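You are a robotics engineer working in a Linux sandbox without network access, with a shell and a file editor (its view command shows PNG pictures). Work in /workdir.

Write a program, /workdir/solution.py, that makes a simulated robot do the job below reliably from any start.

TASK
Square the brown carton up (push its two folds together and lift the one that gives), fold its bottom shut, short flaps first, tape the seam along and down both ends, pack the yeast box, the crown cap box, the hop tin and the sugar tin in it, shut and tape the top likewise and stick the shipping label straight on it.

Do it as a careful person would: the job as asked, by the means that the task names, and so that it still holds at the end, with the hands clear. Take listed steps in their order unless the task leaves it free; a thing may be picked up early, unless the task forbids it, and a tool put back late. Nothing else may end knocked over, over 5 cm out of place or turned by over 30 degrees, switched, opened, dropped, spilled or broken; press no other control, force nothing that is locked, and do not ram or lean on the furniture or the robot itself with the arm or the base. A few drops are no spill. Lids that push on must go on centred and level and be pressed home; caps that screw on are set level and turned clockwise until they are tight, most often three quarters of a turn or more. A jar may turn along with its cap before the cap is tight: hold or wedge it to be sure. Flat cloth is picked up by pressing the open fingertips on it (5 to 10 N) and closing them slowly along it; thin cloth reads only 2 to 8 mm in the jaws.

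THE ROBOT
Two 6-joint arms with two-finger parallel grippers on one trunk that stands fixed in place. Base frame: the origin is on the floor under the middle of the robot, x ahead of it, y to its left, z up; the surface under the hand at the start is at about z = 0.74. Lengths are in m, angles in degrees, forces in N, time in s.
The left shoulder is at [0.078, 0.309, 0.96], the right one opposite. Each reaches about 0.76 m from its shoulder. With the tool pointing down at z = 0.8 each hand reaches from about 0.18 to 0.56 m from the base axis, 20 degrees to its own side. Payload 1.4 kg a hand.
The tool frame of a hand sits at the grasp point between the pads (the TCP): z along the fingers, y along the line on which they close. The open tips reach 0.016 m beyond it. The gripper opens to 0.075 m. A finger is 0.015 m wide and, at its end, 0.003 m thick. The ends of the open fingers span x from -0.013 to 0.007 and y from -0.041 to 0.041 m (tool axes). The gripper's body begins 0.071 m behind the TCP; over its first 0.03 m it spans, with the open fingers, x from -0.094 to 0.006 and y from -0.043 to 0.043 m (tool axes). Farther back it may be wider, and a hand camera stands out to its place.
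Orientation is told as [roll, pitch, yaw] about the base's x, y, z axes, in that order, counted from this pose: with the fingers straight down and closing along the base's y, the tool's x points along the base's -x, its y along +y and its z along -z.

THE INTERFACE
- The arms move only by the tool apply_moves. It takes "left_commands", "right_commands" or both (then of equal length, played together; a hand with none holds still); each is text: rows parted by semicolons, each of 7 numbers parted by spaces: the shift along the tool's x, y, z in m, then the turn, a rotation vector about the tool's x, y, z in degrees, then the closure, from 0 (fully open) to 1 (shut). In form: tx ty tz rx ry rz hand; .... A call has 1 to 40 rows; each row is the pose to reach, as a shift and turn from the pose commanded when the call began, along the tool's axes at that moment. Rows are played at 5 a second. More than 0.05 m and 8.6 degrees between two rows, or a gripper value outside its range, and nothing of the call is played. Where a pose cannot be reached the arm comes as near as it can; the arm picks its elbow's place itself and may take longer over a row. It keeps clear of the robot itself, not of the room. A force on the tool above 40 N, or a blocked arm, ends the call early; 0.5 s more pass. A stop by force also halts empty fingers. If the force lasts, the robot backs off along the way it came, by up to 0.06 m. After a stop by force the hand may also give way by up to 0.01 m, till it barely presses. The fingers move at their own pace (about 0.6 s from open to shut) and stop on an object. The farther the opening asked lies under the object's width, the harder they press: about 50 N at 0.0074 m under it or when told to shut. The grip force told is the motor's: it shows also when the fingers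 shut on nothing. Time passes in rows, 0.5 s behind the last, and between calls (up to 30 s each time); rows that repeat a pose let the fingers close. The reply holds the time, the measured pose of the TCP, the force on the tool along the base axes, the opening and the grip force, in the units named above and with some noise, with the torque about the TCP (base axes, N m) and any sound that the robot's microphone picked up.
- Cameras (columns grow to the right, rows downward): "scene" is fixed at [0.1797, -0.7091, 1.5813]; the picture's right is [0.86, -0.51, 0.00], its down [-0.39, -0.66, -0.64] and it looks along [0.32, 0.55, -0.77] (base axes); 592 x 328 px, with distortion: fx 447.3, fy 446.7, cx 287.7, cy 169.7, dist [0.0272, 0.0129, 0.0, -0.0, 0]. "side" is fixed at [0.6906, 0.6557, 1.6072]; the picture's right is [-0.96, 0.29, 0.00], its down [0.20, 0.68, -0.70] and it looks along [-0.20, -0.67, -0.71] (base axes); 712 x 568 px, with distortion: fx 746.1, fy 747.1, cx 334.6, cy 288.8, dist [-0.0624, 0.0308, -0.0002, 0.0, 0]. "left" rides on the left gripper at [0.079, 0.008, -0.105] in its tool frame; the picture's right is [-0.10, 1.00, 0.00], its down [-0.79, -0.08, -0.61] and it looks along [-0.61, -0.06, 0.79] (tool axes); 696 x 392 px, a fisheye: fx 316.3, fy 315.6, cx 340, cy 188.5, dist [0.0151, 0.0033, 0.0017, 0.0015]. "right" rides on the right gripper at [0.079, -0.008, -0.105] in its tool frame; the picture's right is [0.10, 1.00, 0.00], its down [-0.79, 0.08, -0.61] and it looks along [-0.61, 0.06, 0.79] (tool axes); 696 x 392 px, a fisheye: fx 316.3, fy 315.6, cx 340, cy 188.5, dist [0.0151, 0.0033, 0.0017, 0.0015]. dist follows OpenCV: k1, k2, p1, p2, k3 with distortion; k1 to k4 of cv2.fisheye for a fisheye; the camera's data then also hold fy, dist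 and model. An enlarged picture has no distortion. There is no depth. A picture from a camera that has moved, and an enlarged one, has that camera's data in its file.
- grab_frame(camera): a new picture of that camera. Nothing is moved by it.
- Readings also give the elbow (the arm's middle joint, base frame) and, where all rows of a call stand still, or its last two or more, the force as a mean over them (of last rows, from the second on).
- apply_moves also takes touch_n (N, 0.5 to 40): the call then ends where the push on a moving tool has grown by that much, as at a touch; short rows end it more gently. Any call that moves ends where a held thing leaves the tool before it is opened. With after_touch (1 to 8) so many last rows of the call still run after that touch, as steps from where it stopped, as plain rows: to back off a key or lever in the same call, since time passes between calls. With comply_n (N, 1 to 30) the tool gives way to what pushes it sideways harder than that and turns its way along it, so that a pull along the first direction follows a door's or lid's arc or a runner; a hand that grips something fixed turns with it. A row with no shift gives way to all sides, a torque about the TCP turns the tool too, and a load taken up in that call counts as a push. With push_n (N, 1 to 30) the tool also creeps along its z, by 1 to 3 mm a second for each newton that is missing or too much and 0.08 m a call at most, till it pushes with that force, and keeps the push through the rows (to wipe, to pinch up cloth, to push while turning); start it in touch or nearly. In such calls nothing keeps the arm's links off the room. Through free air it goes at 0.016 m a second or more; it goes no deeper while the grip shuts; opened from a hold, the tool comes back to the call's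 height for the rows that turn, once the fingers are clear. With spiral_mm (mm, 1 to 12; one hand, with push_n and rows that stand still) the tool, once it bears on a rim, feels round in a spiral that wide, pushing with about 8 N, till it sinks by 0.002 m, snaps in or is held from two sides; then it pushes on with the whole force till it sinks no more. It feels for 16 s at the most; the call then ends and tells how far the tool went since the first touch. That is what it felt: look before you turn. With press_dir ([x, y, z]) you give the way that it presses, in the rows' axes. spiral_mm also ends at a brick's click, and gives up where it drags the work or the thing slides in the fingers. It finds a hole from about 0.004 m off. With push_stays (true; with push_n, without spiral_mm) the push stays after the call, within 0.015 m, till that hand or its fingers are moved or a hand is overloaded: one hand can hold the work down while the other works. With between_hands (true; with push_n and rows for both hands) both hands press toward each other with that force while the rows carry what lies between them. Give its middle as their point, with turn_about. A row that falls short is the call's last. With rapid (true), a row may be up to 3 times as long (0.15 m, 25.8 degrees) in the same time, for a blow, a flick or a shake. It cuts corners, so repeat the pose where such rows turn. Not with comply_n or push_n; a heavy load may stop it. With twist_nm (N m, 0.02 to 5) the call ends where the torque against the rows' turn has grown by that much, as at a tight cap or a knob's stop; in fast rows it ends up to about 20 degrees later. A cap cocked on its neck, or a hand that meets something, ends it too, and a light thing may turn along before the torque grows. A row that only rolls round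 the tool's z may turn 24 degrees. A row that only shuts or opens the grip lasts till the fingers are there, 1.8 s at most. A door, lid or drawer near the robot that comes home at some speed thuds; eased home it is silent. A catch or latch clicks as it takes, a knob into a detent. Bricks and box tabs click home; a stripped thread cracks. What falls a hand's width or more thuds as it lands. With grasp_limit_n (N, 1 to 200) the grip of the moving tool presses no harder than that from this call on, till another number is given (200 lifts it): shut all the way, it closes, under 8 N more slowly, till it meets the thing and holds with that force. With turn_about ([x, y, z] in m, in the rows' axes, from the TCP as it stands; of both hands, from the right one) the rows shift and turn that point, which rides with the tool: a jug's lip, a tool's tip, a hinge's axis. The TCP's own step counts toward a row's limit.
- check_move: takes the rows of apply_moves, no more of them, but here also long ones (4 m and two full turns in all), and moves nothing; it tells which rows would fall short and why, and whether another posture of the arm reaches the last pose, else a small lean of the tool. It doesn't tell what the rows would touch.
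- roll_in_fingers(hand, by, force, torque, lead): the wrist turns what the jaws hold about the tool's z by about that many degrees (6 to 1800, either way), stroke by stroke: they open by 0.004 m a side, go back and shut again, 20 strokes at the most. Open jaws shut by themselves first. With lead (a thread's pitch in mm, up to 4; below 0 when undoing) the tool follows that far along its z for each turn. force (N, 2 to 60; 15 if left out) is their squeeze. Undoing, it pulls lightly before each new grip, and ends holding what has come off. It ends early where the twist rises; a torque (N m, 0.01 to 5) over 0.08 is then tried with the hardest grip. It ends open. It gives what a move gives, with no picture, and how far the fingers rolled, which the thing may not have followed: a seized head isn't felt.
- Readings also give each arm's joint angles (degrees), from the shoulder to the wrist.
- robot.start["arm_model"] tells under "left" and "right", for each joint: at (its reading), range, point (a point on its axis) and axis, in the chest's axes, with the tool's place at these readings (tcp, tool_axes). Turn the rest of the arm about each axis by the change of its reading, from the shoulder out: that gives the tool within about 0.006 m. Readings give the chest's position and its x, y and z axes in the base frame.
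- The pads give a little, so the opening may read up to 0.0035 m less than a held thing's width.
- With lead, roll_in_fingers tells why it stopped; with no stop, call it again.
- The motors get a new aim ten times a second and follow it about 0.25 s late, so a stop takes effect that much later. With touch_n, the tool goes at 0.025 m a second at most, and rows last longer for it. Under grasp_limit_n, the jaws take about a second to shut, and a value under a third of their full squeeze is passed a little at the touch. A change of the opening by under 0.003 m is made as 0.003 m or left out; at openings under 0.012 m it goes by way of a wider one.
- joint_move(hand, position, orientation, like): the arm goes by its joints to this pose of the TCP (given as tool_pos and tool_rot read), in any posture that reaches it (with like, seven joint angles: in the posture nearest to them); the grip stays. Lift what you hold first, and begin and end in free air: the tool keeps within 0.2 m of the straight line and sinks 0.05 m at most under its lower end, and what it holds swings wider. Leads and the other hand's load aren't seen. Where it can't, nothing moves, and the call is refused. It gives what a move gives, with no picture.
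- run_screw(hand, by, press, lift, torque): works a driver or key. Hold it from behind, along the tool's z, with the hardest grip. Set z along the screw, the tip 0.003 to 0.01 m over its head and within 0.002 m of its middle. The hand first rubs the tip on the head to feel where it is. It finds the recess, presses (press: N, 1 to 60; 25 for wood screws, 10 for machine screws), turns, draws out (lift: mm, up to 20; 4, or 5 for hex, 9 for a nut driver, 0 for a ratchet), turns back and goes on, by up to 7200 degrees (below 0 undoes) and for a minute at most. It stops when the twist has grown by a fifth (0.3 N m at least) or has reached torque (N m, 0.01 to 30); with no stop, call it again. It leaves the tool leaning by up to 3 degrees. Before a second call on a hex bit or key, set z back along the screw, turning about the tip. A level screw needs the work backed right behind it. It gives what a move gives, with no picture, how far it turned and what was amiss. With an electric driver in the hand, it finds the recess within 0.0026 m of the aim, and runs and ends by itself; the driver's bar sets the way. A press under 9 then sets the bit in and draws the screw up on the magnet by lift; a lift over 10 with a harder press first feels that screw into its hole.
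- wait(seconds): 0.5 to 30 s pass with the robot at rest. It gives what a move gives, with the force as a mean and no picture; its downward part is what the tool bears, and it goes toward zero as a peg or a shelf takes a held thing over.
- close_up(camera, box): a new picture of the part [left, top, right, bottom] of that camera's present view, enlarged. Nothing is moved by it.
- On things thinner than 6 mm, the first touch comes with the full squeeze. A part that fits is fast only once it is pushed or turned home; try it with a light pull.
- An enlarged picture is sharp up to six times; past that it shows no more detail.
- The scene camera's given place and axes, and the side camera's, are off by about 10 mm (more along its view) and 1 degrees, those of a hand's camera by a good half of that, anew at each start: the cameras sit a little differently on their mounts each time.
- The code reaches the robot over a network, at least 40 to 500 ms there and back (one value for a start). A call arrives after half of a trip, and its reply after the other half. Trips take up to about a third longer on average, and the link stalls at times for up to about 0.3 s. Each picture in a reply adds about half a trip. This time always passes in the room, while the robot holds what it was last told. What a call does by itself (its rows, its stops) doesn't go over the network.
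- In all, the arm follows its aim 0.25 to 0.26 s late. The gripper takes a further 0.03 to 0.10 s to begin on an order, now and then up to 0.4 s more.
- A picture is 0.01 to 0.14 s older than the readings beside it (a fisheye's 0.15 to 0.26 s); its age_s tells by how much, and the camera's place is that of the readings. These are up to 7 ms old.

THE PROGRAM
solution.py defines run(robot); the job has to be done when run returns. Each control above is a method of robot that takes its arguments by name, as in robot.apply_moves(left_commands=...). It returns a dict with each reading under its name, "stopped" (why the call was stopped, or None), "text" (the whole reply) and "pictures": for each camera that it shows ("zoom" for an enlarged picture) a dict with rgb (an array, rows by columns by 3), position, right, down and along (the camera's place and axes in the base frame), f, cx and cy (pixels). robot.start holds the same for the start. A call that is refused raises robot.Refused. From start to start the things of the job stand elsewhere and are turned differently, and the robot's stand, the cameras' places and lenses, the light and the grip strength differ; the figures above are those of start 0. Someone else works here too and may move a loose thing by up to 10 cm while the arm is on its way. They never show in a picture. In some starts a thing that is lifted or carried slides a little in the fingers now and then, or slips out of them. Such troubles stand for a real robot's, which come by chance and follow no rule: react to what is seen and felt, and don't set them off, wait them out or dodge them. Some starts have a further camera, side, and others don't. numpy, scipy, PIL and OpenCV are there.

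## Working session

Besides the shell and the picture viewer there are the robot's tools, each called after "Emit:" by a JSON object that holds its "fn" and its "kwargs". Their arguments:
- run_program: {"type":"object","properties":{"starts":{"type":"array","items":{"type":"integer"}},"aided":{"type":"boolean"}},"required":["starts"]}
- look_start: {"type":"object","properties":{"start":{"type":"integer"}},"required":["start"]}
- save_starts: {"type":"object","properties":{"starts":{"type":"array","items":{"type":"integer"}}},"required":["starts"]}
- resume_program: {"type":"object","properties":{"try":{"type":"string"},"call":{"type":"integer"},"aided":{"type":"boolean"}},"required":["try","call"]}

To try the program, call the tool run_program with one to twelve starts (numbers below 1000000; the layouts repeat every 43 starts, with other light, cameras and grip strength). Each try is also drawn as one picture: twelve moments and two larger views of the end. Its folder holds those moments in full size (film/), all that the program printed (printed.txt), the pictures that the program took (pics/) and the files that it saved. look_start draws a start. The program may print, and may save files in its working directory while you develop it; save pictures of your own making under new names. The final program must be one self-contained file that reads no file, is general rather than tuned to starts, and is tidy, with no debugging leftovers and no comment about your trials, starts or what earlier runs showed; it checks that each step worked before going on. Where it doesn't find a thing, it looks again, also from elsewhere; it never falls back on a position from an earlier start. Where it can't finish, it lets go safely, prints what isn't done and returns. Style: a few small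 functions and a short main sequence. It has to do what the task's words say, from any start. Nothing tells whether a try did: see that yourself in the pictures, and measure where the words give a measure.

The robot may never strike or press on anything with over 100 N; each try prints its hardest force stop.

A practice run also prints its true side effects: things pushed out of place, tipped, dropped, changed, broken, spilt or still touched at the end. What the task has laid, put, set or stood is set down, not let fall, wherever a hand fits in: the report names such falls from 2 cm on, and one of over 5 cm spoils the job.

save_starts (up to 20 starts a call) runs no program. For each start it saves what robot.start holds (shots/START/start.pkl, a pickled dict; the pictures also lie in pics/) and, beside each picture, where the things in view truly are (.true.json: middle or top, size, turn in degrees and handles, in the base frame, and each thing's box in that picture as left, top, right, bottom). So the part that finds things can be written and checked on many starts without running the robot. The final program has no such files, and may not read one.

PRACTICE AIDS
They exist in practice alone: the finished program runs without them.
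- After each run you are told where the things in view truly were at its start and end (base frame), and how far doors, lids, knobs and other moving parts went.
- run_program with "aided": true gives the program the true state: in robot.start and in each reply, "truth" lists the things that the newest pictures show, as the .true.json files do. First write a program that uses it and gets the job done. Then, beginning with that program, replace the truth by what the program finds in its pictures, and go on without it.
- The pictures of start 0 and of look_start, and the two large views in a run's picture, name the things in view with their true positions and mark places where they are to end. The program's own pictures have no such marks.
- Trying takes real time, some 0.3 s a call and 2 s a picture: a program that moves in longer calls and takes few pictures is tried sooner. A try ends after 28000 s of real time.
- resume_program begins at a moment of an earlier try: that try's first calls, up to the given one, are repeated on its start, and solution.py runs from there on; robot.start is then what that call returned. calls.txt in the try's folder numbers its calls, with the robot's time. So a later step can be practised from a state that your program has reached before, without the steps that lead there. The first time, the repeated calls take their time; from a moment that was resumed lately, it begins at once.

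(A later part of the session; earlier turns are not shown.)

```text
truly, parts that move: brown carton back bottom flap turns from 90 (shut) to 0 (open) degrees: 0 at the start, -37.1 to 90.4 on the way, 90 at the end; brown carton front bottom flap turns from 90 (shut) to 0 (open) degrees: 0 at the start, -31.5 to 90.4 on the way, 90 at the end; brown carton left bottom flap turns from 90 (shut) to 0 (open) degrees: 0 at the start, -5 to 156.6 on the way, 89.7 at the end; brown carton back wall turns from 90 (shut) to 0 (open) degrees: 178 at the start, 48.4 to 178 on the way, 92.3 at the end; brown carton left wall turns from 90 (shut) to 0 (open) degrees: 2 at the start, 1.9 to 131.6 on the way, 87.7 at the end; brown carton back top flap turns from 90 (shut) to 0 (open) degrees: 0 at the start, -34.5 to 90.4 on the way, 90.2 at the end; brown carton front top flap turns from 90 (shut) to 0 (open) degrees: 0 at the start, -30.1 to 90.4 on the way, 90.3 at the end; brown carton left top flap turns from 90 (shut) to 0 (open) degrees: 0 at the start, 0 to 156.6 on the way, 94.8 at the end
Trouble in taping the bottom: the tape does not lie all along the seam
The carton is packed, taped and labelled.

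start 145: the program ran to its end; ended at 851 s after 456 calls; force stops 0; side effects: none; picture: runs/078_start145/film.png
truly, at the start (base frame, m): brown carton middle [0.378, 0.087, 0.742], turned -69.0 degrees; yeast box middle [0.567, 0.237, 0.755], turned 166.0 degrees; brown carton inside top [0.337, 0.071, 0.828], turned -69.0 degrees; crown cap box middle [0.297, 0.376, 0.76], turned 92.0 degrees; hop tin middle [0.61, 0.058, 0.76], turned 116.0 degrees; sugar tin middle [0.428, 0.359, 0.759], turned 22.0 degrees; shipping label middle [0.637, -0.381, 0.815], turned -100.0 degrees; brown carton back bottom flap middle [0.352, -0.105, 0.752], turned to 0.0 degrees (shut 90.0, open 0.0); brown carton front bottom flap middle [0.291, 0.053, 0.742], turned to 0.0 degrees (shut 90.0, open 0.0); brown carton left bottom flap middle [0.282, 0.087, 0.749], turned to 0.0 degrees (shut 90.0, open 0.0); brown carton back wall middle [0.44, -0.071, 0.752], turned to 178.0 degrees (shut 90.0, open 0.0); brown carton left wall middle [0.366, 0.12, 0.749], turned to 2.0 degrees (shut 90.0, open 0.0); brown carton right wall middle [0.452, -0.104, 0.745], turned to 2.0 degrees (shut 90.0, open 0.0); brown carton left top flap middle [0.449, 0.152, 0.749], turned to 0.0 degrees (shut 90.0, open 0.0); brown carton back top flap middle [0.527, -0.038, 0.752], turned to 0.0 degrees (shut 90.0, open 0.0); brown carton front top flap middle [0.466, 0.121, 0.742], turned to 0.0 degrees (shut 90.0, open 0.0)
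truly, at the end (base frame, m): brown carton middle [0.448, 0.104, 0.792], turned -15.0 degrees; yeast box middle [0.421, -0.016, 0.762], turned 166.0 degrees; crown cap box middle [0.435, 0.046, 0.767], turned -15.0 degrees; hop tin middle [0.415, -0.014, 0.797], turned 56.0 degrees; sugar tin middle [0.435, 0.048, 0.806], turned 7.0 degrees; shipping label middle [0.445, 0.061, 0.845], turned -106.0 degrees; brown carton left top flap middle [0.352, 0.042, 0.836], turned to 94.8 degrees (shut 90.0, open 0.0); brown carton front top flap middle [0.436, 0.063, 0.843], turned to 90.4 degrees (shut 90.0, open 0.0); brown carton left wall middle [0.31, 0.052, 0.792], turned to 87.7 degrees (shut 90.0, open 0.0); brown carton back top flap middle [0.419, -0.023, 0.843], turned to 90.2 degrees (shut 90.0, open 0.0); brown carton back wall middle [0.408, -0.065, 0.792], turned to 92.3 degrees (shut 90.0, open 0.0); brown carton left bottom flap middle [0.352, 0.042, 0.745], turned to 89.7 degrees (shut 90.0, open 0.0); brown carton right top flap middle [0.503, -0.003, 0.835], turned to 95.2 degrees (shut 90.0, open 0.0); brown carton front bottom flap middle [0.436, 0.063, 0.742], turned to 90.0 degrees (shut 90.0, open 0.0); red tape gun middle [0.45, -0.501, 0.769], turned 5.0 degrees; brown carton back bottom flap middle [0.419, -0.023, 0.742], turned to 90.0 degrees (shut 90.0, open 0.0)
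truly, parts that move: brown carton back bottom flap turns from 90 (shut) to 0 (open) degrees: 0 at the start, -41.7 to 90.4 on the way, 90 at the end; brown carton front bottom flap turns from 90 (shut) to 0 (open) degrees: 0 at the start, -32.4 to 90.4 on the way, 90 at the end; brown carton left bottom flap turns from 90 (shut) to 0 (open) degrees: 0 at the start, -5.8 to 157 on the way, 89.7 at the end; brown carton back wall turns from 90 (shut) to 0 (open) degrees: 178 at the start, 50.1 to 178 on the way, 92.3 at the end; brown carton left wall turns from 90 (shut) to 0 (open) degrees: 2 at the start, 2 to 129.9 on the way, 87.7 at the end; brown carton right wall turns from 90 (shut) to 0 (open) degrees: 2 at the start, 2 to 129.9 on the way, 87.7 at the end; brown carton left top flap turns from 90 (shut) to 0 (open) degrees: 0 at the start, 0 to 156.4 on the way, 94.8 at the end; brown carton back top flap turns from 90 (shut) to 0 (open) degrees: 0 at the start, -31.7 to 90.4 on the way, 90.2 at the end
The carton is packed, taped and labelled.

start 146: the program ran to its end; ended at 977 s after 480 calls; force stops 0; side effects: none; picture: runs/078_start146/film.png
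truly, at the start (base frame, m): brown carton middle [0.504, 0.02, 0.742], turned -93.0 degrees; yeast box middle [0.342, 0.17, 0.755], turned 38.0 degrees; brown carton inside top [0.46, 0.022, 0.828], turned -93.0 degrees; crown cap box middle [0.439, 0.327, 0.76], turned 108.0 degrees; hop tin middle [0.34, 0.302, 0.76], turned -53.0 degrees; sugar tin middle [0.549, 0.269, 0.759], turned 16.0 degrees; shipping label middle [0.686, -0.395, 0.815], turned -62.0 degrees; brown carton back bottom flap middle [0.402, -0.145, 0.752], turned to 0.0 degrees (shut 90.0, open 0.0); brown carton right bottom flap middle [0.404, -0.18, 0.745], turned to -0.0 degrees (shut 90.0, open 0.0); brown carton front bottom flap middle [0.411, 0.025, 0.742], turned to 0.0 degrees (shut 90.0, open 0.0); brown carton left bottom flap middle [0.416, 0.059, 0.749], turned to 0.0 degrees (shut 90.0, open 0.0); brown carton back wall middle [0.496, -0.15, 0.752], turned to 178.0 degrees (shut 90.0, open 0.0); brown carton right wall middle [0.494, -0.185, 0.745], turned to 2.0 degrees (shut 90.0, open 0.0); brown carton left wall middle [0.506, 0.055, 0.749], turned to 2.0 degrees (shut 90.0, open 0.0); brown carton back top flap middle [0.589, -0.155, 0.752], turned to 0.0 degrees (shut 90.0, open 0.0); brown carton right top flap middle [0.584, -0.19, 0.745], turned to -0.0 degrees (shut 90.0, open 0.0)
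truly, at the end (base frame, m): brown carton middle [0.455, 0.102, 0.792], turned -16.0 degrees; yeast box middle [0.427, -0.016, 0.762], turned -15.0 degrees; brown carton inside top [0.431, 0.019, 0.748], turned -16.0 degrees; crown cap box middle [0.443, 0.047, 0.767], turned 164.0 degrees; hop tin middle [0.424, -0.012, 0.797], turned -66.0 degrees; sugar tin middle [0.443, 0.048, 0.806], turned -105.0 degrees; shipping label middle [0.449, 0.059, 0.845], turned -106.0 degrees; brown carton left top flap middle [0.359, 0.041, 0.835], turned to 95.0 degrees (shut 90.0, open 0.0); brown carton front top flap middle [0.443, 0.061, 0.843], turned to 89.9 degrees (shut 90.0, open 0.0); brown carton left wall middle [0.317, 0.052, 0.792], turned to 87.7 degrees (shut 90.0, open 0.0); brown carton back top flap middle [0.425, -0.025, 0.843], turned to 90.1 degrees (shut 90.0, open 0.0); brown carton back wall middle [0.413, -0.066, 0.792], turned to 92.3 degrees (shut 90.0, open 0.0); brown carton left bottom flap middle [0.359, 0.041, 0.745], turned to 89.7 degrees (shut 90.0, open 0.0); brown carton front bottom flap middle [0.443, 0.061, 0.742], turned to 90.0 degrees (shut 90.0, open 0.0); brown carton right top flap middle [0.509, -0.006, 0.835], turned to 95.4 degrees (shut 90.0, open 0.0); red tape gun middle [0.448, -0.5, 0.769], turned 5.0 degrees
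truly, parts that move: brown carton back bottom flap turns from 90 (shut) to 0 (open) degrees: 0 at the start, -41.3 to 90.4 on the way, 90 at the end; brown carton right bottom flap turns from 90 (shut) to 0 (open) degrees: -0 at the start, -4.7 to 157.2 on the way, 89.7 at the end; brown carton front bottom flap turns from 90 (shut) to 0 (open) degrees: 0 at the start, -33.9 to 90.4 on the way, 90 at the end; brown carton left bottom flap turns from 90 (shut) to 0 (open) degrees: 0 at the start, -5.5 to 157.3 on the way, 89.7 at the end; brown carton back wall turns from 90 (shut) to 0 (open) degrees: 178 at the start, 49.1 to 178 on the way, 92.3 at the end; brown carton right wall turns from 90 (shut) to 0 (open) degrees: 2 at the start, 2 to 130.9 on the way, 87.7 at the end; brown carton left wall turns from 90 (shut) to 0 (open) degrees: 2 at the start, 2 to 130.9 on the way, 87.7 at the end; brown carton back top flap turns from 90 (shut) to 0 (open) degrees: 0 at the start, -33.1 to 90.5 on the way, 90.1 at the end
Trouble in packing: stopped in row 4 (left hand): the held thing left the tool; the commanded pose is now the measured one
The carton is packed, taped and labelled.

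start 147: the program ran to its end; ended at 1009 s after 474 calls; force stops 0; side effects: none; picture: runs/078_start147/film.png
truly, at the start (base frame, m): brown carton middle [0.351, -0.079, 0.742], turned -78.0 degrees; yeast box middle [0.256, 0.288, 0.755], turned 87.0 degrees; brown carton inside top [0.307, -0.088, 0.828], turned -78.0 degrees; crown cap box middle [0.598, 0.292, 0.76], turned -174.0 degrees; hop tin middle [0.556, 0.133, 0.76], turned 170.0 degrees; sugar tin middle [0.368, 0.163, 0.759], turned 48.0 degrees; shipping label middle [0.675, -0.421, 0.815], turned -70.0 degrees; brown carton left wall middle [0.344, -0.045, 0.749], turned to 2.0 degrees (shut 90.0, open 0.0); brown carton left bottom flap middle [0.256, -0.063, 0.749], turned to 0.0 degrees (shut 90.0, open 0.0); brown carton front bottom flap middle [0.259, -0.098, 0.742], turned to 0.0 degrees (shut 90.0, open 0.0); brown carton left top flap middle [0.432, -0.027, 0.749], turned to 0.0 degrees (shut 90.0, open 0.0); brown carton back wall middle [0.385, -0.246, 0.752], turned to 178.0 degrees (shut 90.0, open 0.0); brown carton front top flap middle [0.443, -0.061, 0.742], turned to 0.0 degrees (shut 90.0, open 0.0); brown carton back bottom flap middle [0.293, -0.264, 0.752], turned to 0.0 degrees (shut 90.0, open 0.0); brown carton right wall middle [0.392, -0.28, 0.745], turned to 2.0 degrees (shut 90.0, open 0.0); brown carton right bottom flap middle [0.304, -0.298, 0.745], turned to -0.0 degrees (shut 90.0, open 0.0)
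truly, at the end (base frame, m): brown carton middle [0.445, 0.106, 0.792], turned -16.0 degrees; yeast box middle [0.419, -0.013, 0.762], turned -15.0 degrees; brown carton inside top [0.421, 0.023, 0.748], turned -16.0 degrees; crown cap box middle [0.435, 0.049, 0.767], turned 164.0 degrees; hop tin middle [0.416, -0.009, 0.797], turned 157.0 degrees; sugar tin middle [0.439, 0.05, 0.806], turned 32.0 degrees; shipping label middle [0.441, 0.061, 0.845], turned -107.0 degrees; brown carton left top flap middle [0.349, 0.045, 0.835], turned to 95.3 degrees (shut 90.0, open 0.0); brown carton front top flap middle [0.433, 0.065, 0.843], turned to 90.3 degrees (shut 90.0, open 0.0); brown carton left wall middle [0.307, 0.055, 0.792], turned to 87.8 degrees (shut 90.0, open 0.0); brown carton back top flap middle [0.415, -0.021, 0.843], turned to 90.1 degrees (shut 90.0, open 0.0); brown carton back wall middle [0.404, -0.062, 0.792], turned to 92.2 degrees (shut 90.0, open 0.0); brown carton left bottom flap middle [0.349, 0.045, 0.745], turned to 89.7 degrees (shut 90.0, open 0.0); brown carton front bottom flap middle [0.433, 0.065, 0.742], turned to 90.0 degrees (shut 90.0, open 0.0); brown carton back bottom flap middle [0.415, -0.021, 0.742], turned to 90.0 degrees (shut 90.0, open 0.0); red tape gun middle [0.399, -0.552, 0.769], turned 4.0 degrees
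truly, parts that move: brown carton left wall turns from 90 (shut) to 0 (open) degrees: 2 at the start, 1.9 to 130.9 on the way, 87.8 at the end; brown carton left bottom flap turns from 90 (shut) to 0 (open) degrees: 0 at the start, -4.6 to 156.9 on the way, 89.7 at the end; brown carton front bottom flap turns from 90 (shut) to 0 (open) degrees: 0 at the start, -31 to 90.4 on the way, 90 at the end; brown carton left top flap turns from 90 (shut) to 0 (open) degrees: 0 at the start, 0 to 157.3 on the way, 95.3 at the end; brown carton back wall turns from 90 (shut) to 0 (open) degrees: 178 at the start, 49.1 to 178 on the way, 92.2 at the end; brown carton front top flap turns from 90 (shut) to 0 (open) degrees: 0 at the start, -35.9 to 90.4 on the way, 90.3 at the end; brown carton back bottom flap turns from 90 (shut) to 0 (open) degrees: 0 at the start, -38.6 to 90.4 on the way, 90 at the end; brown carton right wall turns from 90 (shut) to 0 (open) degrees: 2 at the start, 2 to 130.9 on the way, 87.8 at the end
The carton is packed, taped and labelled.

start 148: the program ran to its end; ended at 1083 s after 543 calls; force stops 0; side effects: none; picture: runs/078_start148/film.png
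truly, at the start (base frame, m): brown carton middle [0.472, -0.078, 0.742], turned -104.0 degrees; yeast box middle [0.504, 0.289, 0.755], turned 128.0 degrees; brown carton inside top [0.429, -0.067, 0.828], turned -104.0 degrees; crown cap box middle [0.314, 0.153, 0.76], turned -167.0 degrees; hop tin middle [0.582, 0.176, 0.76], turned -32.0 degrees; sugar tin middle [0.432, 0.138, 0.759], turned 139.0 degrees; shipping label middle [0.652, -0.438, 0.815], turned -71.0 degrees; brown carton back bottom flap middle [0.339, -0.219, 0.752], turned to 0.0 degrees (shut 90.0, open 0.0); brown carton right bottom flap middle [0.334, -0.254, 0.745], turned to -0.0 degrees (shut 90.0, open 0.0); brown carton back wall middle [0.43, -0.242, 0.752], turned to 178.0 degrees (shut 90.0, open 0.0); brown carton front bottom flap middle [0.381, -0.054, 0.742], turned to 0.0 degrees (shut 90.0, open 0.0); brown carton left bottom flap middle [0.394, -0.021, 0.749], turned to 0.0 degrees (shut 90.0, open 0.0); brown carton back top flap middle [0.521, -0.266, 0.752], turned to 0.0 degrees (shut 90.0, open 0.0); brown carton left wall middle [0.481, -0.044, 0.749], turned to 2.0 degrees (shut 90.0, open 0.0); brown carton front top flap middle [0.563, -0.101, 0.742], turned to 0.0 degrees (shut 90.0, open 0.0); brown carton left top flap middle [0.568, -0.066, 0.749], turned to 0.0 degrees (shut 90.0, open 0.0)
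truly, at the end (base frame, m): brown carton middle [0.442, 0.108, 0.792], turned -17.0 degrees; yeast box middle [0.42, -0.015, 0.761], turned 163.0 degrees; brown carton inside top [0.417, 0.024, 0.748], turned -17.0 degrees; crown cap box middle [0.432, 0.051, 0.765], turned 164.0 degrees; hop tin middle [0.411, -0.007, 0.795], turned -81.0 degrees; sugar tin middle [0.435, 0.051, 0.805], turned 122.0 degrees; shipping label middle [0.439, 0.064, 0.845], turned -108.0 degrees; brown carton left top flap middle [0.345, 0.048, 0.835], turned to 95.6 degrees (shut 90.0, open 0.0); brown carton front top flap middle [0.43, 0.066, 0.843], turned to 90.0 degrees (shut 90.0, open 0.0); brown carton left wall middle [0.304, 0.058, 0.792], turned to 87.7 degrees (shut 90.0, open 0.0); brown carton back top flap middle [0.411, -0.019, 0.843], turned to 90.2 degrees (shut 90.0, open 0.0); brown carton back wall middle [0.398, -0.061, 0.792], turned to 92.3 degrees (shut 90.0, open 0.0); brown carton left bottom flap middle [0.345, 0.048, 0.746], turned to 90.9 degrees (shut 90.0, open 0.0); brown carton front bottom flap middle [0.43, 0.066, 0.742], turned to 90.0 degrees (shut 90.0, open 0.0); brown carton right top flap middle [0.495, -0.001, 0.835], turned to 94.9 degrees (shut 90.0, open 0.0); brown carton back bottom flap middle [0.411, -0.019, 0.742], turned to 90.0 degrees (shut 90.0, open 0.0)
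truly, parts that move: brown carton back bottom flap turns from 90 (shut) to 0 (open) degrees: 0 at the start, -34.4 to 90.4 on the way, 90 at the end; brown carton right bottom flap turns from 90 (shut) to 0 (open) degrees: -0 at the start, -5.5 to 157 on the way, 89.8 at the end; brown carton back wall turns from 90 (shut) to 0 (open) degrees: 178 at the start, 48.6 to 178 on the way, 92.3 at the end; brown carton front bottom flap turns from 90 (shut) to 0 (open) degrees: 0 at the start, -33.3 to 90.4 on the way, 90 at the end; brown carton left bottom flap turns from 90 (shut) to 0 (open) degrees: 0 at the start, -5.7 to 157.3 on the way, 90.9 at the end; brown carton back top flap turns from 90 (shut) to 0 (open) degrees: 0 at the start, -32.5 to 90.4 on the way, 90.2 at the end; brown carton left wall turns from 90 (shut) to 0 (open) degrees: 2 at the start, 2 to 131.4 on the way, 87.7 at the end; brown carton front top flap turns from 90 (shut) to 0 (open) degrees: 0 at the start, -33.4 to 90.4 on the way, 90 at the end
Trouble in taping the bottom: stopped in row 31 (right hand): the held thing left the tool; the commanded pose is now the measured one
The carton is packed, taped and labelled.

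start 149: the program ran to its end; ended at 1041 s after 467 calls; force stops 0; side effects: none; picture: runs/078_start149/film.png
truly, at the start (base frame, m): brown carton middle [0.451, 0.017, 0.742], turned -79.0 degrees; yeast box middle [0.433, 0.234, 0.755], turned 27.0 degrees; brown carton inside top [0.407, 0.008, 0.828], turned -79.0 degrees; crown cap box middle [0.386, 0.377, 0.76], turned 149.0 degrees; hop tin middle [0.674, 0.158, 0.76], turned -53.0 degrees; sugar tin middle [0.535, 0.261, 0.759], turned -154.0 degrees; shipping label middle [0.716, -0.36, 0.815], turned -53.0 degrees; brown carton back bottom flap middle [0.392, -0.168, 0.752], turned to 0.0 degrees (shut 90.0, open 0.0); brown carton front bottom flap middle [0.359, -0.002, 0.742], turned to 0.0 degrees (shut 90.0, open 0.0); brown carton left bottom flap middle [0.355, 0.033, 0.749], turned to 0.0 degrees (shut 90.0, open 0.0); brown carton back wall middle [0.484, -0.15, 0.752], turned to 178.0 degrees (shut 90.0, open 0.0); brown carton left wall middle [0.444, 0.051, 0.749], turned to 2.0 degrees (shut 90.0, open 0.0); brown carton back top flap middle [0.576, -0.131, 0.752], turned to 0.0 degrees (shut 90.0, open 0.0); brown carton front top flap middle [0.543, 0.035, 0.742], turned to 0.0 degrees (shut 90.0, open 0.0); brown carton left top flap middle [0.532, 0.069, 0.749], turned to 0.0 degrees (shut 90.0, open 0.0); red tape gun middle [0.499, -0.448, 0.769], turned 5.0 degrees
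truly, at the end (base frame, m): brown carton middle [0.454, 0.11, 0.792], turned -16.0 degrees; yeast box middle [0.422, -0.007, 0.762], turned -15.0 degrees; brown carton inside top [0.43, 0.027, 0.748], turned -16.0 degrees; crown cap box middle [0.443, 0.054, 0.765], turned 166.0 degrees; hop tin middle [0.424, -0.006, 0.797], turned -70.0 degrees; sugar tin middle [0.439, 0.057, 0.804], turned 175.0 degrees; shipping label middle [0.451, 0.067, 0.845], turned -106.0 degrees; brown carton left top flap middle [0.358, 0.049, 0.835], turned to 95.4 degrees (shut 90.0, open 0.0); brown carton front top flap middle [0.442, 0.069, 0.843], turned to 90.4 degrees (shut 90.0, open 0.0); brown carton left wall middle [0.316, 0.059, 0.792], turned to 87.7 degrees (shut 90.0, open 0.0); brown carton back top flap middle [0.424, -0.017, 0.843], turned to 90.1 degrees (shut 90.0, open 0.0); brown carton back wall middle [0.412, -0.058, 0.792], turned to 92.3 degrees (shut 90.0, open 0.0); brown carton left bottom flap middle [0.358, 0.049, 0.745], turned to 89.7 degrees (shut 90.0, open 0.0); brown carton front bottom flap middle [0.442, 0.069, 0.742], turned to 90.0 degrees (shut 90.0, open 0.0); brown carton right top flap middle [0.508, 0.003, 0.835], turned to 95.2 degrees (shut 90.0, open 0.0); red tape gun middle [0.497, -0.452, 0.769], turned 5.0 degrees
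truly, parts that move: brown carton back bottom flap turns from 90 (shut) to 0 (open) degrees: 0 at the start, -32.3 to 90.4 on the way, 90 at the end; brown carton front bottom flap turns from 90 (shut) to 0 (open) degrees: 0 at the start, -33.2 to 90.4 on the way, 90 at the end; brown carton left bottom flap turns from 90 (shut) to 0 (open) degrees: 0 at the start, -5.6 to 157.6 on the way, 89.7 at the end; brown carton back wall turns from 90 (shut) to 0 (open) degrees: 178 at the start, 49 to 178 on the way, 92.3 at the end; brown carton left wall turns from 90 (shut) to 0 (open) degrees: 2 at the start, 2 to 131 on the way, 87.7 at the end; brown carton back top flap turns from 90 (shut) to 0 (open) degrees: 0 at the start, -34.4 to 90.5 on the way, 90.1 at the end; brown carton front top flap turns from 90 (shut) to 0 (open) degrees: 0 at the start, -30.8 to 90.4 on the way, 90.4 at the end; brown carton left top flap turns from 90 (shut) to 0 (open) degrees: 0 at the start, 0 to 157.3 on the way, 95.4 at the end
The carton is packed, taped and labelled.

start 150: the program ran to its end; ended at 1008 s after 464 calls; force stops 0; side effects: none; picture: runs/078_start150/film.png
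truly, at the start (base frame, m): brown carton middle [0.344, -0.054, 0.742], turned -84.0 degrees; yeast box middle [0.265, 0.137, 0.755], turned -76.0 degrees; brown carton inside top [0.3, -0.059, 0.828], turned -84.0 degrees; crown cap box middle [0.263, 0.255, 0.76], turned -56.0 degrees; hop tin middle [0.399, 0.129, 0.76], turned 43.0 degrees; sugar tin middle [0.554, 0.0, 0.759], turned 102.0 degrees; shipping label middle [0.655, -0.464, 0.815], turned -102.0 degrees; brown carton back wall middle [0.363, -0.223, 0.752], turned to 178.0 degrees (shut 90.0, open 0.0); brown carton back top flap middle [0.456, -0.213, 0.752], turned to 0.0 degrees (shut 90.0, open 0.0); brown carton back bottom flap middle [0.269, -0.233, 0.752], turned to 0.0 degrees (shut 90.0, open 0.0); brown carton front top flap middle [0.437, -0.044, 0.742], turned to 0.0 degrees (shut 90.0, open 0.0); brown carton left wall middle [0.34, -0.019, 0.749], turned to 2.0 degrees (shut 90.0, open 0.0); brown carton front bottom flap middle [0.251, -0.064, 0.742], turned to 0.0 degrees (shut 90.0, open 0.0); brown carton left top flap middle [0.43, -0.009, 0.749], turned to 0.0 degrees (shut 90.0, open 0.0); brown carton left bottom flap middle [0.251, -0.029, 0.749], turned to 0.0 degrees (shut 90.0, open 0.0); leaflet middle [0.736, -0.118, 0.873], turned -88.0 degrees
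truly, at the end (base frame, m): brown carton middle [0.448, 0.105, 0.792], turned -17.0 degrees; yeast box middle [0.423, -0.016, 0.761], turned 166.0 degrees; brown carton inside top [0.423, 0.022, 0.748], turned -17.0 degrees; crown cap box middle [0.438, 0.049, 0.765], turned -16.0 degrees; hop tin middle [0.422, -0.013, 0.795], turned 27.0 degrees; sugar tin middle [0.438, 0.048, 0.805], turned 70.0 degrees; shipping label middle [0.451, 0.063, 0.845], turned -108.0 degrees; brown carton left top flap middle [0.351, 0.045, 0.835], turned to 95.4 degrees (shut 90.0, open 0.0); brown carton front top flap middle [0.435, 0.064, 0.843], turned to 90.3 degrees (shut 90.0, open 0.0); brown carton left wall middle [0.309, 0.056, 0.792], turned to 87.7 degrees (shut 90.0, open 0.0); brown carton back top flap middle [0.416, -0.022, 0.843], turned to 90.2 degrees (shut 90.0, open 0.0); brown carton back wall middle [0.404, -0.063, 0.792], turned to 92.3 degrees (shut 90.0, open 0.0); brown carton left bottom flap middle [0.351, 0.045, 0.745], turned to 89.7 degrees (shut 90.0, open 0.0); brown carton right top flap middle [0.501, -0.003, 0.835], turned to 94.9 degrees (shut 90.0, open 0.0); brown carton front bottom flap middle [0.435, 0.064, 0.742], turned to 90.0 degrees (shut 90.0, open 0.0); brown carton back bottom flap middle [0.416, -0.022, 0.742], turned to 90.0 degrees (shut 90.0, open 0.0)
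truly, parts that move: brown carton back wall turns from 90 (shut) to 0 (open) degrees: 178 at the start, 47.1 to 178 on the way, 92.3 at the end; brown carton back top flap turns from 90 (shut) to 0 (open) degrees: 0 at the start, -34.5 to 90.4 on the way, 90.2 at the end; brown carton back bottom flap turns from 90 (shut) to 0 (open) degrees: 0 at the start, -31.4 to 90.4 on the way, 90 at the end; brown carton front top flap turns from 90 (shut) to 0 (open) degrees: 0 at the start, -36.9 to 90.4 on the way, 90.3 at the end; brown carton left wall turns from 90 (shut) to 0 (open) degrees: 2 at the start, 1.9 to 132.9 on the way, 87.7 at the end; brown carton front bottom flap turns from 90 (shut) to 0 (open) degrees: 0 at the start, -33.4 to 90.4 on the way, 90 at the end; brown carton left top flap turns from 90 (shut) to 0 (open) degrees: 0 at the start, 0 to 157.5 on the way, 95.4 at the end; brown carton left bottom flap turns from 90 (shut) to 0 (open) degrees: 0 at the start, -4.7 to 157.4 on the way, 89.7 at the end
The carton is packed, taped and labelled.

start 151: the program ran to its end; ended at 908 s after 493 calls; force stops 0; side effects: none; picture: runs/078_start151/film.png
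truly, at the start (base frame, m): brown carton middle [0.38, 0.025, 0.742], turned -90.0 degrees; yeast box middle [0.558, 0.309, 0.755], turned 76.0 degrees; brown carton inside top [0.335, 0.025, 0.828], turned -90.0 degrees; crown cap box middle [0.577, 0.178, 0.76], turned -73.0 degrees; hop tin middle [0.375, 0.195, 0.76], turned -26.0 degrees; sugar tin middle [0.232, 0.279, 0.759], turned 95.0 degrees; shipping label middle [0.565, -0.33, 0.815], turned -90.0 degrees; brown carton front bottom flap middle [0.286, 0.025, 0.742], turned to 0.0 degrees (shut 90.0, open 0.0); brown carton left bottom flap middle [0.29, 0.06, 0.749], turned to 0.0 degrees (shut 90.0, open 0.0); brown carton back bottom flap middle [0.286, -0.145, 0.752], turned to 0.0 degrees (shut 90.0, open 0.0); brown carton left wall middle [0.38, 0.06, 0.749], turned to 2.0 degrees (shut 90.0, open 0.0); brown carton back wall middle [0.38, -0.145, 0.752], turned to 178.0 degrees (shut 90.0, open 0.0); brown carton right bottom flap middle [0.29, -0.18, 0.745], turned to -0.0 degrees (shut 90.0, open 0.0); brown carton right wall middle [0.38, -0.18, 0.745], turned to 2.0 degrees (shut 90.0, open 0.0); brown carton front top flap middle [0.474, 0.025, 0.742], turned to 0.0 degrees (shut 90.0, open 0.0); brown carton left top flap middle [0.47, 0.06, 0.749], turned to 0.0 degrees (shut 90.0, open 0.0)
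truly, at the end (base frame, m): brown carton middle [0.446, 0.103, 0.792], turned -17.0 degrees; yeast box middle [0.417, -0.015, 0.762], turned 164.0 degrees; brown carton inside top [0.422, 0.02, 0.748], turned -17.0 degrees; crown cap box middle [0.436, 0.046, 0.765], turned 164.0 degrees; hop tin middle [0.416, -0.011, 0.797], turned -62.0 degrees; sugar tin middle [0.435, 0.049, 0.804], turned 170.0 degrees; shipping label middle [0.44, 0.056, 0.845], turned -108.0 degrees; brown carton left top flap middle [0.35, 0.043, 0.835], turned to 95.2 degrees (shut 90.0, open 0.0); brown carton front top flap middle [0.434, 0.061, 0.843], turned to 90.4 degrees (shut 90.0, open 0.0); brown carton left wall middle [0.308, 0.053, 0.792], turned to 87.7 degrees (shut 90.0, open 0.0); brown carton back top flap middle [0.416, -0.024, 0.843], turned to 90.2 degrees (shut 90.0, open 0.0); brown carton back wall middle [0.403, -0.066, 0.792], turned to 92.3 degrees (shut 90.0, open 0.0); red tape gun middle [0.401, -0.458, 0.769], turned 5.0 degrees; brown carton left bottom flap middle [0.35, 0.042, 0.745], turned to 89.7 degrees (shut 90.0, open 0.0); brown carton right top flap middle [0.5, -0.005, 0.835], turned to 95.3 degrees (shut 90.0, open 0.0); brown carton front bottom flap middle [0.434, 0.061, 0.742], turned to 90.0 degrees (shut 90.0, open 0.0)
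truly, parts that move: brown carton front bottom flap turns from 90 (shut) to 0 (open) degrees: 0 at the start, -32.4 to 90.4 on the way, 90 at the end; brown carton left bottom flap turns from 90 (shut) to 0 (open) degrees: 0 at the start, -4.7 to 157.3 on the way, 89.7 at the end; brown carton back bottom flap turns from 90 (shut) to 0 (open) degrees: 0 at the start, -38.1 to 90.4 on the way, 90 at the end; brown carton left wall turns from 90 (shut) to 0 (open) degrees: 2 at the start, 1.9 to 131.6 on the way, 87.7 at the end; brown carton back wall turns from 90 (shut) to 0 (open) degrees: 178 at the start, 48.4 to 178 on the way, 92.3 at the end; brown carton right bottom flap turns from 90 (shut) to 0 (open) degrees: -0 at the start, -3.9 to 157.4 on the way, 89.8 at the end; brown carton right wall turns from 90 (shut) to 0 (open) degrees: 2 at the start, 2 to 131.6 on the way, 87.7 at the end; brown carton front top flap turns from 90 (shut) to 0 (open) degrees: 0 at the start, -35.5 to 90.4 on the way, 90.4 at the end
Trouble in packing: stopped in row 6 (left hand): the held thing left the tool; the commanded pose is now the measured one
The carton is packed, taped and labelled.

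start 152: the program ran to its end; ended at 956 s after 470 calls; force stops 0; side effects: none; picture: runs/078_start152/film.png
truly, at the start (base frame, m): brown carton middle [0.405, 0.035, 0.742], turned -102.0 degrees; yeast box middle [0.583, 0.193, 0.755], turned 4.0 degrees; brown carton inside top [0.361, 0.044, 0.828], turned -102.0 degrees; crown cap box middle [0.448, 0.435, 0.76], turned -103.0 degrees; hop tin middle [0.389, 0.283, 0.76], turned 148.0 degrees; sugar tin middle [0.481, 0.226, 0.759], turned -162.0 degrees; shipping label middle [0.646, -0.356, 0.815], turned -74.0 degrees; brown carton left bottom flap middle [0.324, 0.087, 0.749], turned to 0.0 degrees (shut 90.0, open 0.0); brown carton back bottom flap middle [0.279, -0.113, 0.752], turned to 0.0 degrees (shut 90.0, open 0.0); brown carton right bottom flap middle [0.276, -0.148, 0.745], turned to -0.0 degrees (shut 90.0, open 0.0); brown carton back wall middle [0.371, -0.132, 0.752], turned to 178.0 degrees (shut 90.0, open 0.0); brown carton front bottom flap middle [0.313, 0.053, 0.742], turned to 0.0 degrees (shut 90.0, open 0.0); brown carton left wall middle [0.412, 0.069, 0.749], turned to 2.0 degrees (shut 90.0, open 0.0); brown carton right wall middle [0.364, -0.166, 0.745], turned to 2.0 degrees (shut 90.0, open 0.0); brown carton back top flap middle [0.463, -0.151, 0.752], turned to 0.0 degrees (shut 90.0, open 0.0); brown carton left top flap middle [0.5, 0.051, 0.749], turned to 0.0 degrees (shut 90.0, open 0.0)
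truly, at the end (base frame, m): brown carton middle [0.448, 0.106, 0.792], turned -16.0 degrees; yeast box middle [0.416, -0.012, 0.762], turned -16.0 degrees; brown carton inside top [0.424, 0.022, 0.748], turned -16.0 degrees; sugar tin middle [0.437, 0.047, 0.804], turned -177.0 degrees; shipping label middle [0.444, 0.061, 0.846], turned -108.0 degrees; brown carton left top flap middle [0.351, 0.045, 0.835], turned to 95.0 degrees (shut 90.0, open 0.0); brown carton front top flap middle [0.436, 0.064, 0.843], turned to 90.4 degrees (shut 90.0, open 0.0); brown carton left wall middle [0.31, 0.055, 0.792], turned to 87.7 degrees (shut 90.0, open 0.0); brown carton back top flap middle [0.418, -0.021, 0.843], turned to 90.2 degrees (shut 90.0, open 0.0); brown carton back wall middle [0.406, -0.063, 0.792], turned to 92.3 degrees (shut 90.0, open 0.0); red tape gun middle [0.448, -0.45, 0.769], turned 5.0 degrees; brown carton left bottom flap middle [0.352, 0.045, 0.745], turned to 89.7 degrees (shut 90.0, open 0.0); brown carton right top flap middle [0.502, -0.002, 0.835], turned to 95.5 degrees (shut 90.0, open 0.0); brown carton front bottom flap middle [0.436, 0.064, 0.742], turned to 90.0 degrees (shut 90.0, open 0.0); brown carton back bottom flap middle [0.418, -0.021, 0.742], turned to 90.0 degrees (shut 90.0, open 0.0)
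truly, parts that move: brown carton left bottom flap turns from 90 (shut) to 0 (open) degrees: 0 at the start, -5.3 to 157.3 on the way, 89.7 at the end; brown carton back bottom flap turns from 90 (shut) to 0 (open) degrees: 0 at the start, -43.8 to 90.4 on the way, 90 at the end; brown carton right bottom flap turns from 90 (shut) to 0 (open) degrees: -0 at the start, -3.5 to 156.8 on the way, 89.7 at the end; brown carton back wall turns from 90 (shut) to 0 (open) degrees: 178 at the start, 47.2 to 178 on the way, 92.3 at the end; brown carton front bottom flap turns from 90 (shut) to 0 (open) degrees: 0 at the start, -34.3 to 90.4 on the way, 90 at the end; brown carton left wall turns from 90 (shut) to 0 (open) degrees: 2 at the start, 1.9 to 132.8 on the way, 87.7 at the end; brown carton right wall turns from 90 (shut) to 0 (open) degrees: 2 at the start, 2 to 132.8 on the way, 87.7 at the end; brown carton back top flap turns from 90 (shut) to 0 (open) degrees: 0 at the start, -32.7 to 90.5 on the way, 90.2 at the end
The carton is packed, taped and labelled.

start 153: the program ran to its end; ended at 1054 s after 484 calls; force stops 0; side effects: none; picture: runs/078_start153/film.png
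truly, at the start (base frame, m): brown carton middle [0.456, -0.117, 0.742], turned -99.0 degrees; yeast box middle [0.298, 0.169, 0.755], turned -28.0 degrees; brown carton inside top [0.412, -0.11, 0.828], turned -99.0 degrees; crown cap box middle [0.422, 0.101, 0.76], turned -24.0 degrees; hop tin middle [0.524, 0.088, 0.76], turned -61.0 degrees; sugar tin middle [0.519, 0.175, 0.759], turned 2.0 degrees; shipping label middle [0.651, -0.48, 0.815], turned -98.0 degrees; brown carton back bottom flap middle [0.337, -0.271, 0.752], turned to 0.0 degrees (shut 90.0, open 0.0); brown carton front bottom flap middle [0.363, -0.103, 0.742], turned to 0.0 degrees (shut 90.0, open 0.0); brown carton left bottom flap middle [0.372, -0.068, 0.749], turned to 0.0 degrees (shut 90.0, open 0.0); brown carton back wall middle [0.43, -0.285, 0.752], turned to 178.0 degrees (shut 90.0, open 0.0); brown carton right bottom flap middle [0.336, -0.306, 0.745], turned to -0.0 degrees (shut 90.0, open 0.0); brown carton left wall middle [0.461, -0.082, 0.749], turned to 2.0 degrees (shut 90.0, open 0.0); brown carton back top flap middle [0.523, -0.299, 0.752], turned to 0.0 degrees (shut 90.0, open 0.0); brown carton front top flap middle [0.549, -0.131, 0.742], turned to 0.0 degrees (shut 90.0, open 0.0); brown carton left top flap middle [0.55, -0.096, 0.749], turned to 0.0 degrees (shut 90.0, open 0.0)
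truly, at the end (base frame, m): brown carton middle [0.448, 0.105, 0.792], turned -16.0 degrees; yeast box middle [0.427, -0.016, 0.761], turned -15.0 degrees; brown carton inside top [0.424, 0.021, 0.748], turned -16.0 degrees; crown cap box middle [0.441, 0.046, 0.766], turned -16.0 degrees; hop tin middle [0.421, -0.012, 0.795], turned -77.0 degrees; sugar tin middle [0.441, 0.048, 0.805], turned -59.0 degrees; shipping label middle [0.447, 0.06, 0.845], turned -108.0 degrees; brown carton left top flap middle [0.352, 0.044, 0.835], turned to 95.6 degrees (shut 90.0, open 0.0); brown carton front top flap middle [0.436, 0.063, 0.843], turned to 90.4 degrees (shut 90.0, open 0.0); brown carton left wall middle [0.31, 0.054, 0.792], turned to 87.7 degrees (shut 90.0, open 0.0); brown carton back top flap middle [0.418, -0.022, 0.843], turned to 90.2 degrees (shut 90.0, open 0.0); brown carton back wall middle [0.406, -0.064, 0.792], turned to 92.3 degrees (shut 90.0, open 0.0); brown carton left bottom flap middle [0.352, 0.044, 0.747], turned to 91.3 degrees (shut 90.0, open 0.0); brown carton front bottom flap middle [0.436, 0.063, 0.742], turned to 90.0 degrees (shut 90.0, open 0.0); brown carton back bottom flap middle [0.418, -0.022, 0.742], turned to 90.0 degrees (shut 90.0, open 0.0)
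truly, parts that move: brown carton back bottom flap turns from 90 (shut) to 0 (open) degrees: 0 at the start, -40.3 to 90.4 on the way, 90 at the end; brown carton front bottom flap turns from 90 (shut) to 0 (open) degrees: 0 at the start, -32.2 to 90.4 on the way, 90 at the end; brown carton left bottom flap turns from 90 (shut) to 0 (open) degrees: 0 at the start, -4.3 to 157.7 on the way, 91.3 at the end; brown carton back wall turns from 90 (shut) to 0 (open) degrees: 178 at the start, 48.4 to 178 on the way, 92.3 at the end; brown carton right bottom flap turns from 90 (shut) to 0 (open) degrees: -0 at the start, -3.5 to 157.8 on the way, 89.8 at the end; brown carton left wall turns from 90 (shut) to 0 (open) degrees: 2 at the start, 1.9 to 131.6 on the way, 87.7 at the end; brown carton back top flap turns from 90 (shut) to 0 (open) degrees: 0 at the start, -30.2 to 90.5 on the way, 90.2 at the end; brown carton front top flap turns from 90 (shut) to 0 (open) degrees: 0 at the start, -36.5 to 90.4 on the way, 90.4 at the end
The carton is packed, taped and labelled.
```

```bash
cd /workdir && cmp solution.py final_v2.py && echo same && cat pl.py && cat mont.py && ls runs | tail -15 && cat runs/078_start152/printed.txt | tail -30
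```

```text
same
"""python3 pl.py RUN lo hi : list pictures with the number of their call"""
import sys,glob,json,os
run=sys.argv[1];calls=[l.split() for l in open(run+'/calls.txt')];grabs=[c for c in calls if c[3]=='grab_frame']
P=sorted((f for f in glob.glob(run+'/pics/*.json') if '/000_' not in f and 'true' not in f),key=lambda f:int(os.path.basename(f).split('_')[0]))
print(len(P),len(grabs))
for c,f in zip(grabs,P):
    if float(sys.argv[2])<=float(c[1])<=float(sys.argv[3]): d=json.load(open(f));print(c[0],c[1],os.path.basename(f)[:-5],[round(x,2) for x in d['position']],end=' | ')
import sys
from PIL import Image,ImageDraw
def mont(files,cols=3,w=600,out='/workdir/m.png',label=True):
    ims=[Image.open(f).convert('RGB') for f in files]
    ims=[i.resize((int(i.width*k),int(i.height*k)),Image.LANCZOS) for i in ims for k in [min(w/i.width,.8*w/i.height)]]
    hs=[max(i.height for i in ims[a:a+cols]) for a in range(0,len(ims),cols)]
    W=Image.new('RGB',(w*cols,sum(hs)))
    for k,(i,f) in enumerate(zip(ims,files)):
        if label: ImageDraw.Draw(i).text((3,3),f.split('/')[-1],fill='yellow')
        W.paste(i,((k%cols)*w,sum(hs[:k//cols])))
    W.save(out)
if __name__=='__main__':
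    mont(sys.argv[3:],int(sys.argv[1]),int(sys.argv[2]))
077_start132
077_start133
077_start139
078_start142
078_start143
078_start144
078_start145
078_start146
078_start147
078_start148
078_start149
078_start150
078_start151
078_start152
078_start153
The carton is packed, taped and labelled.
```

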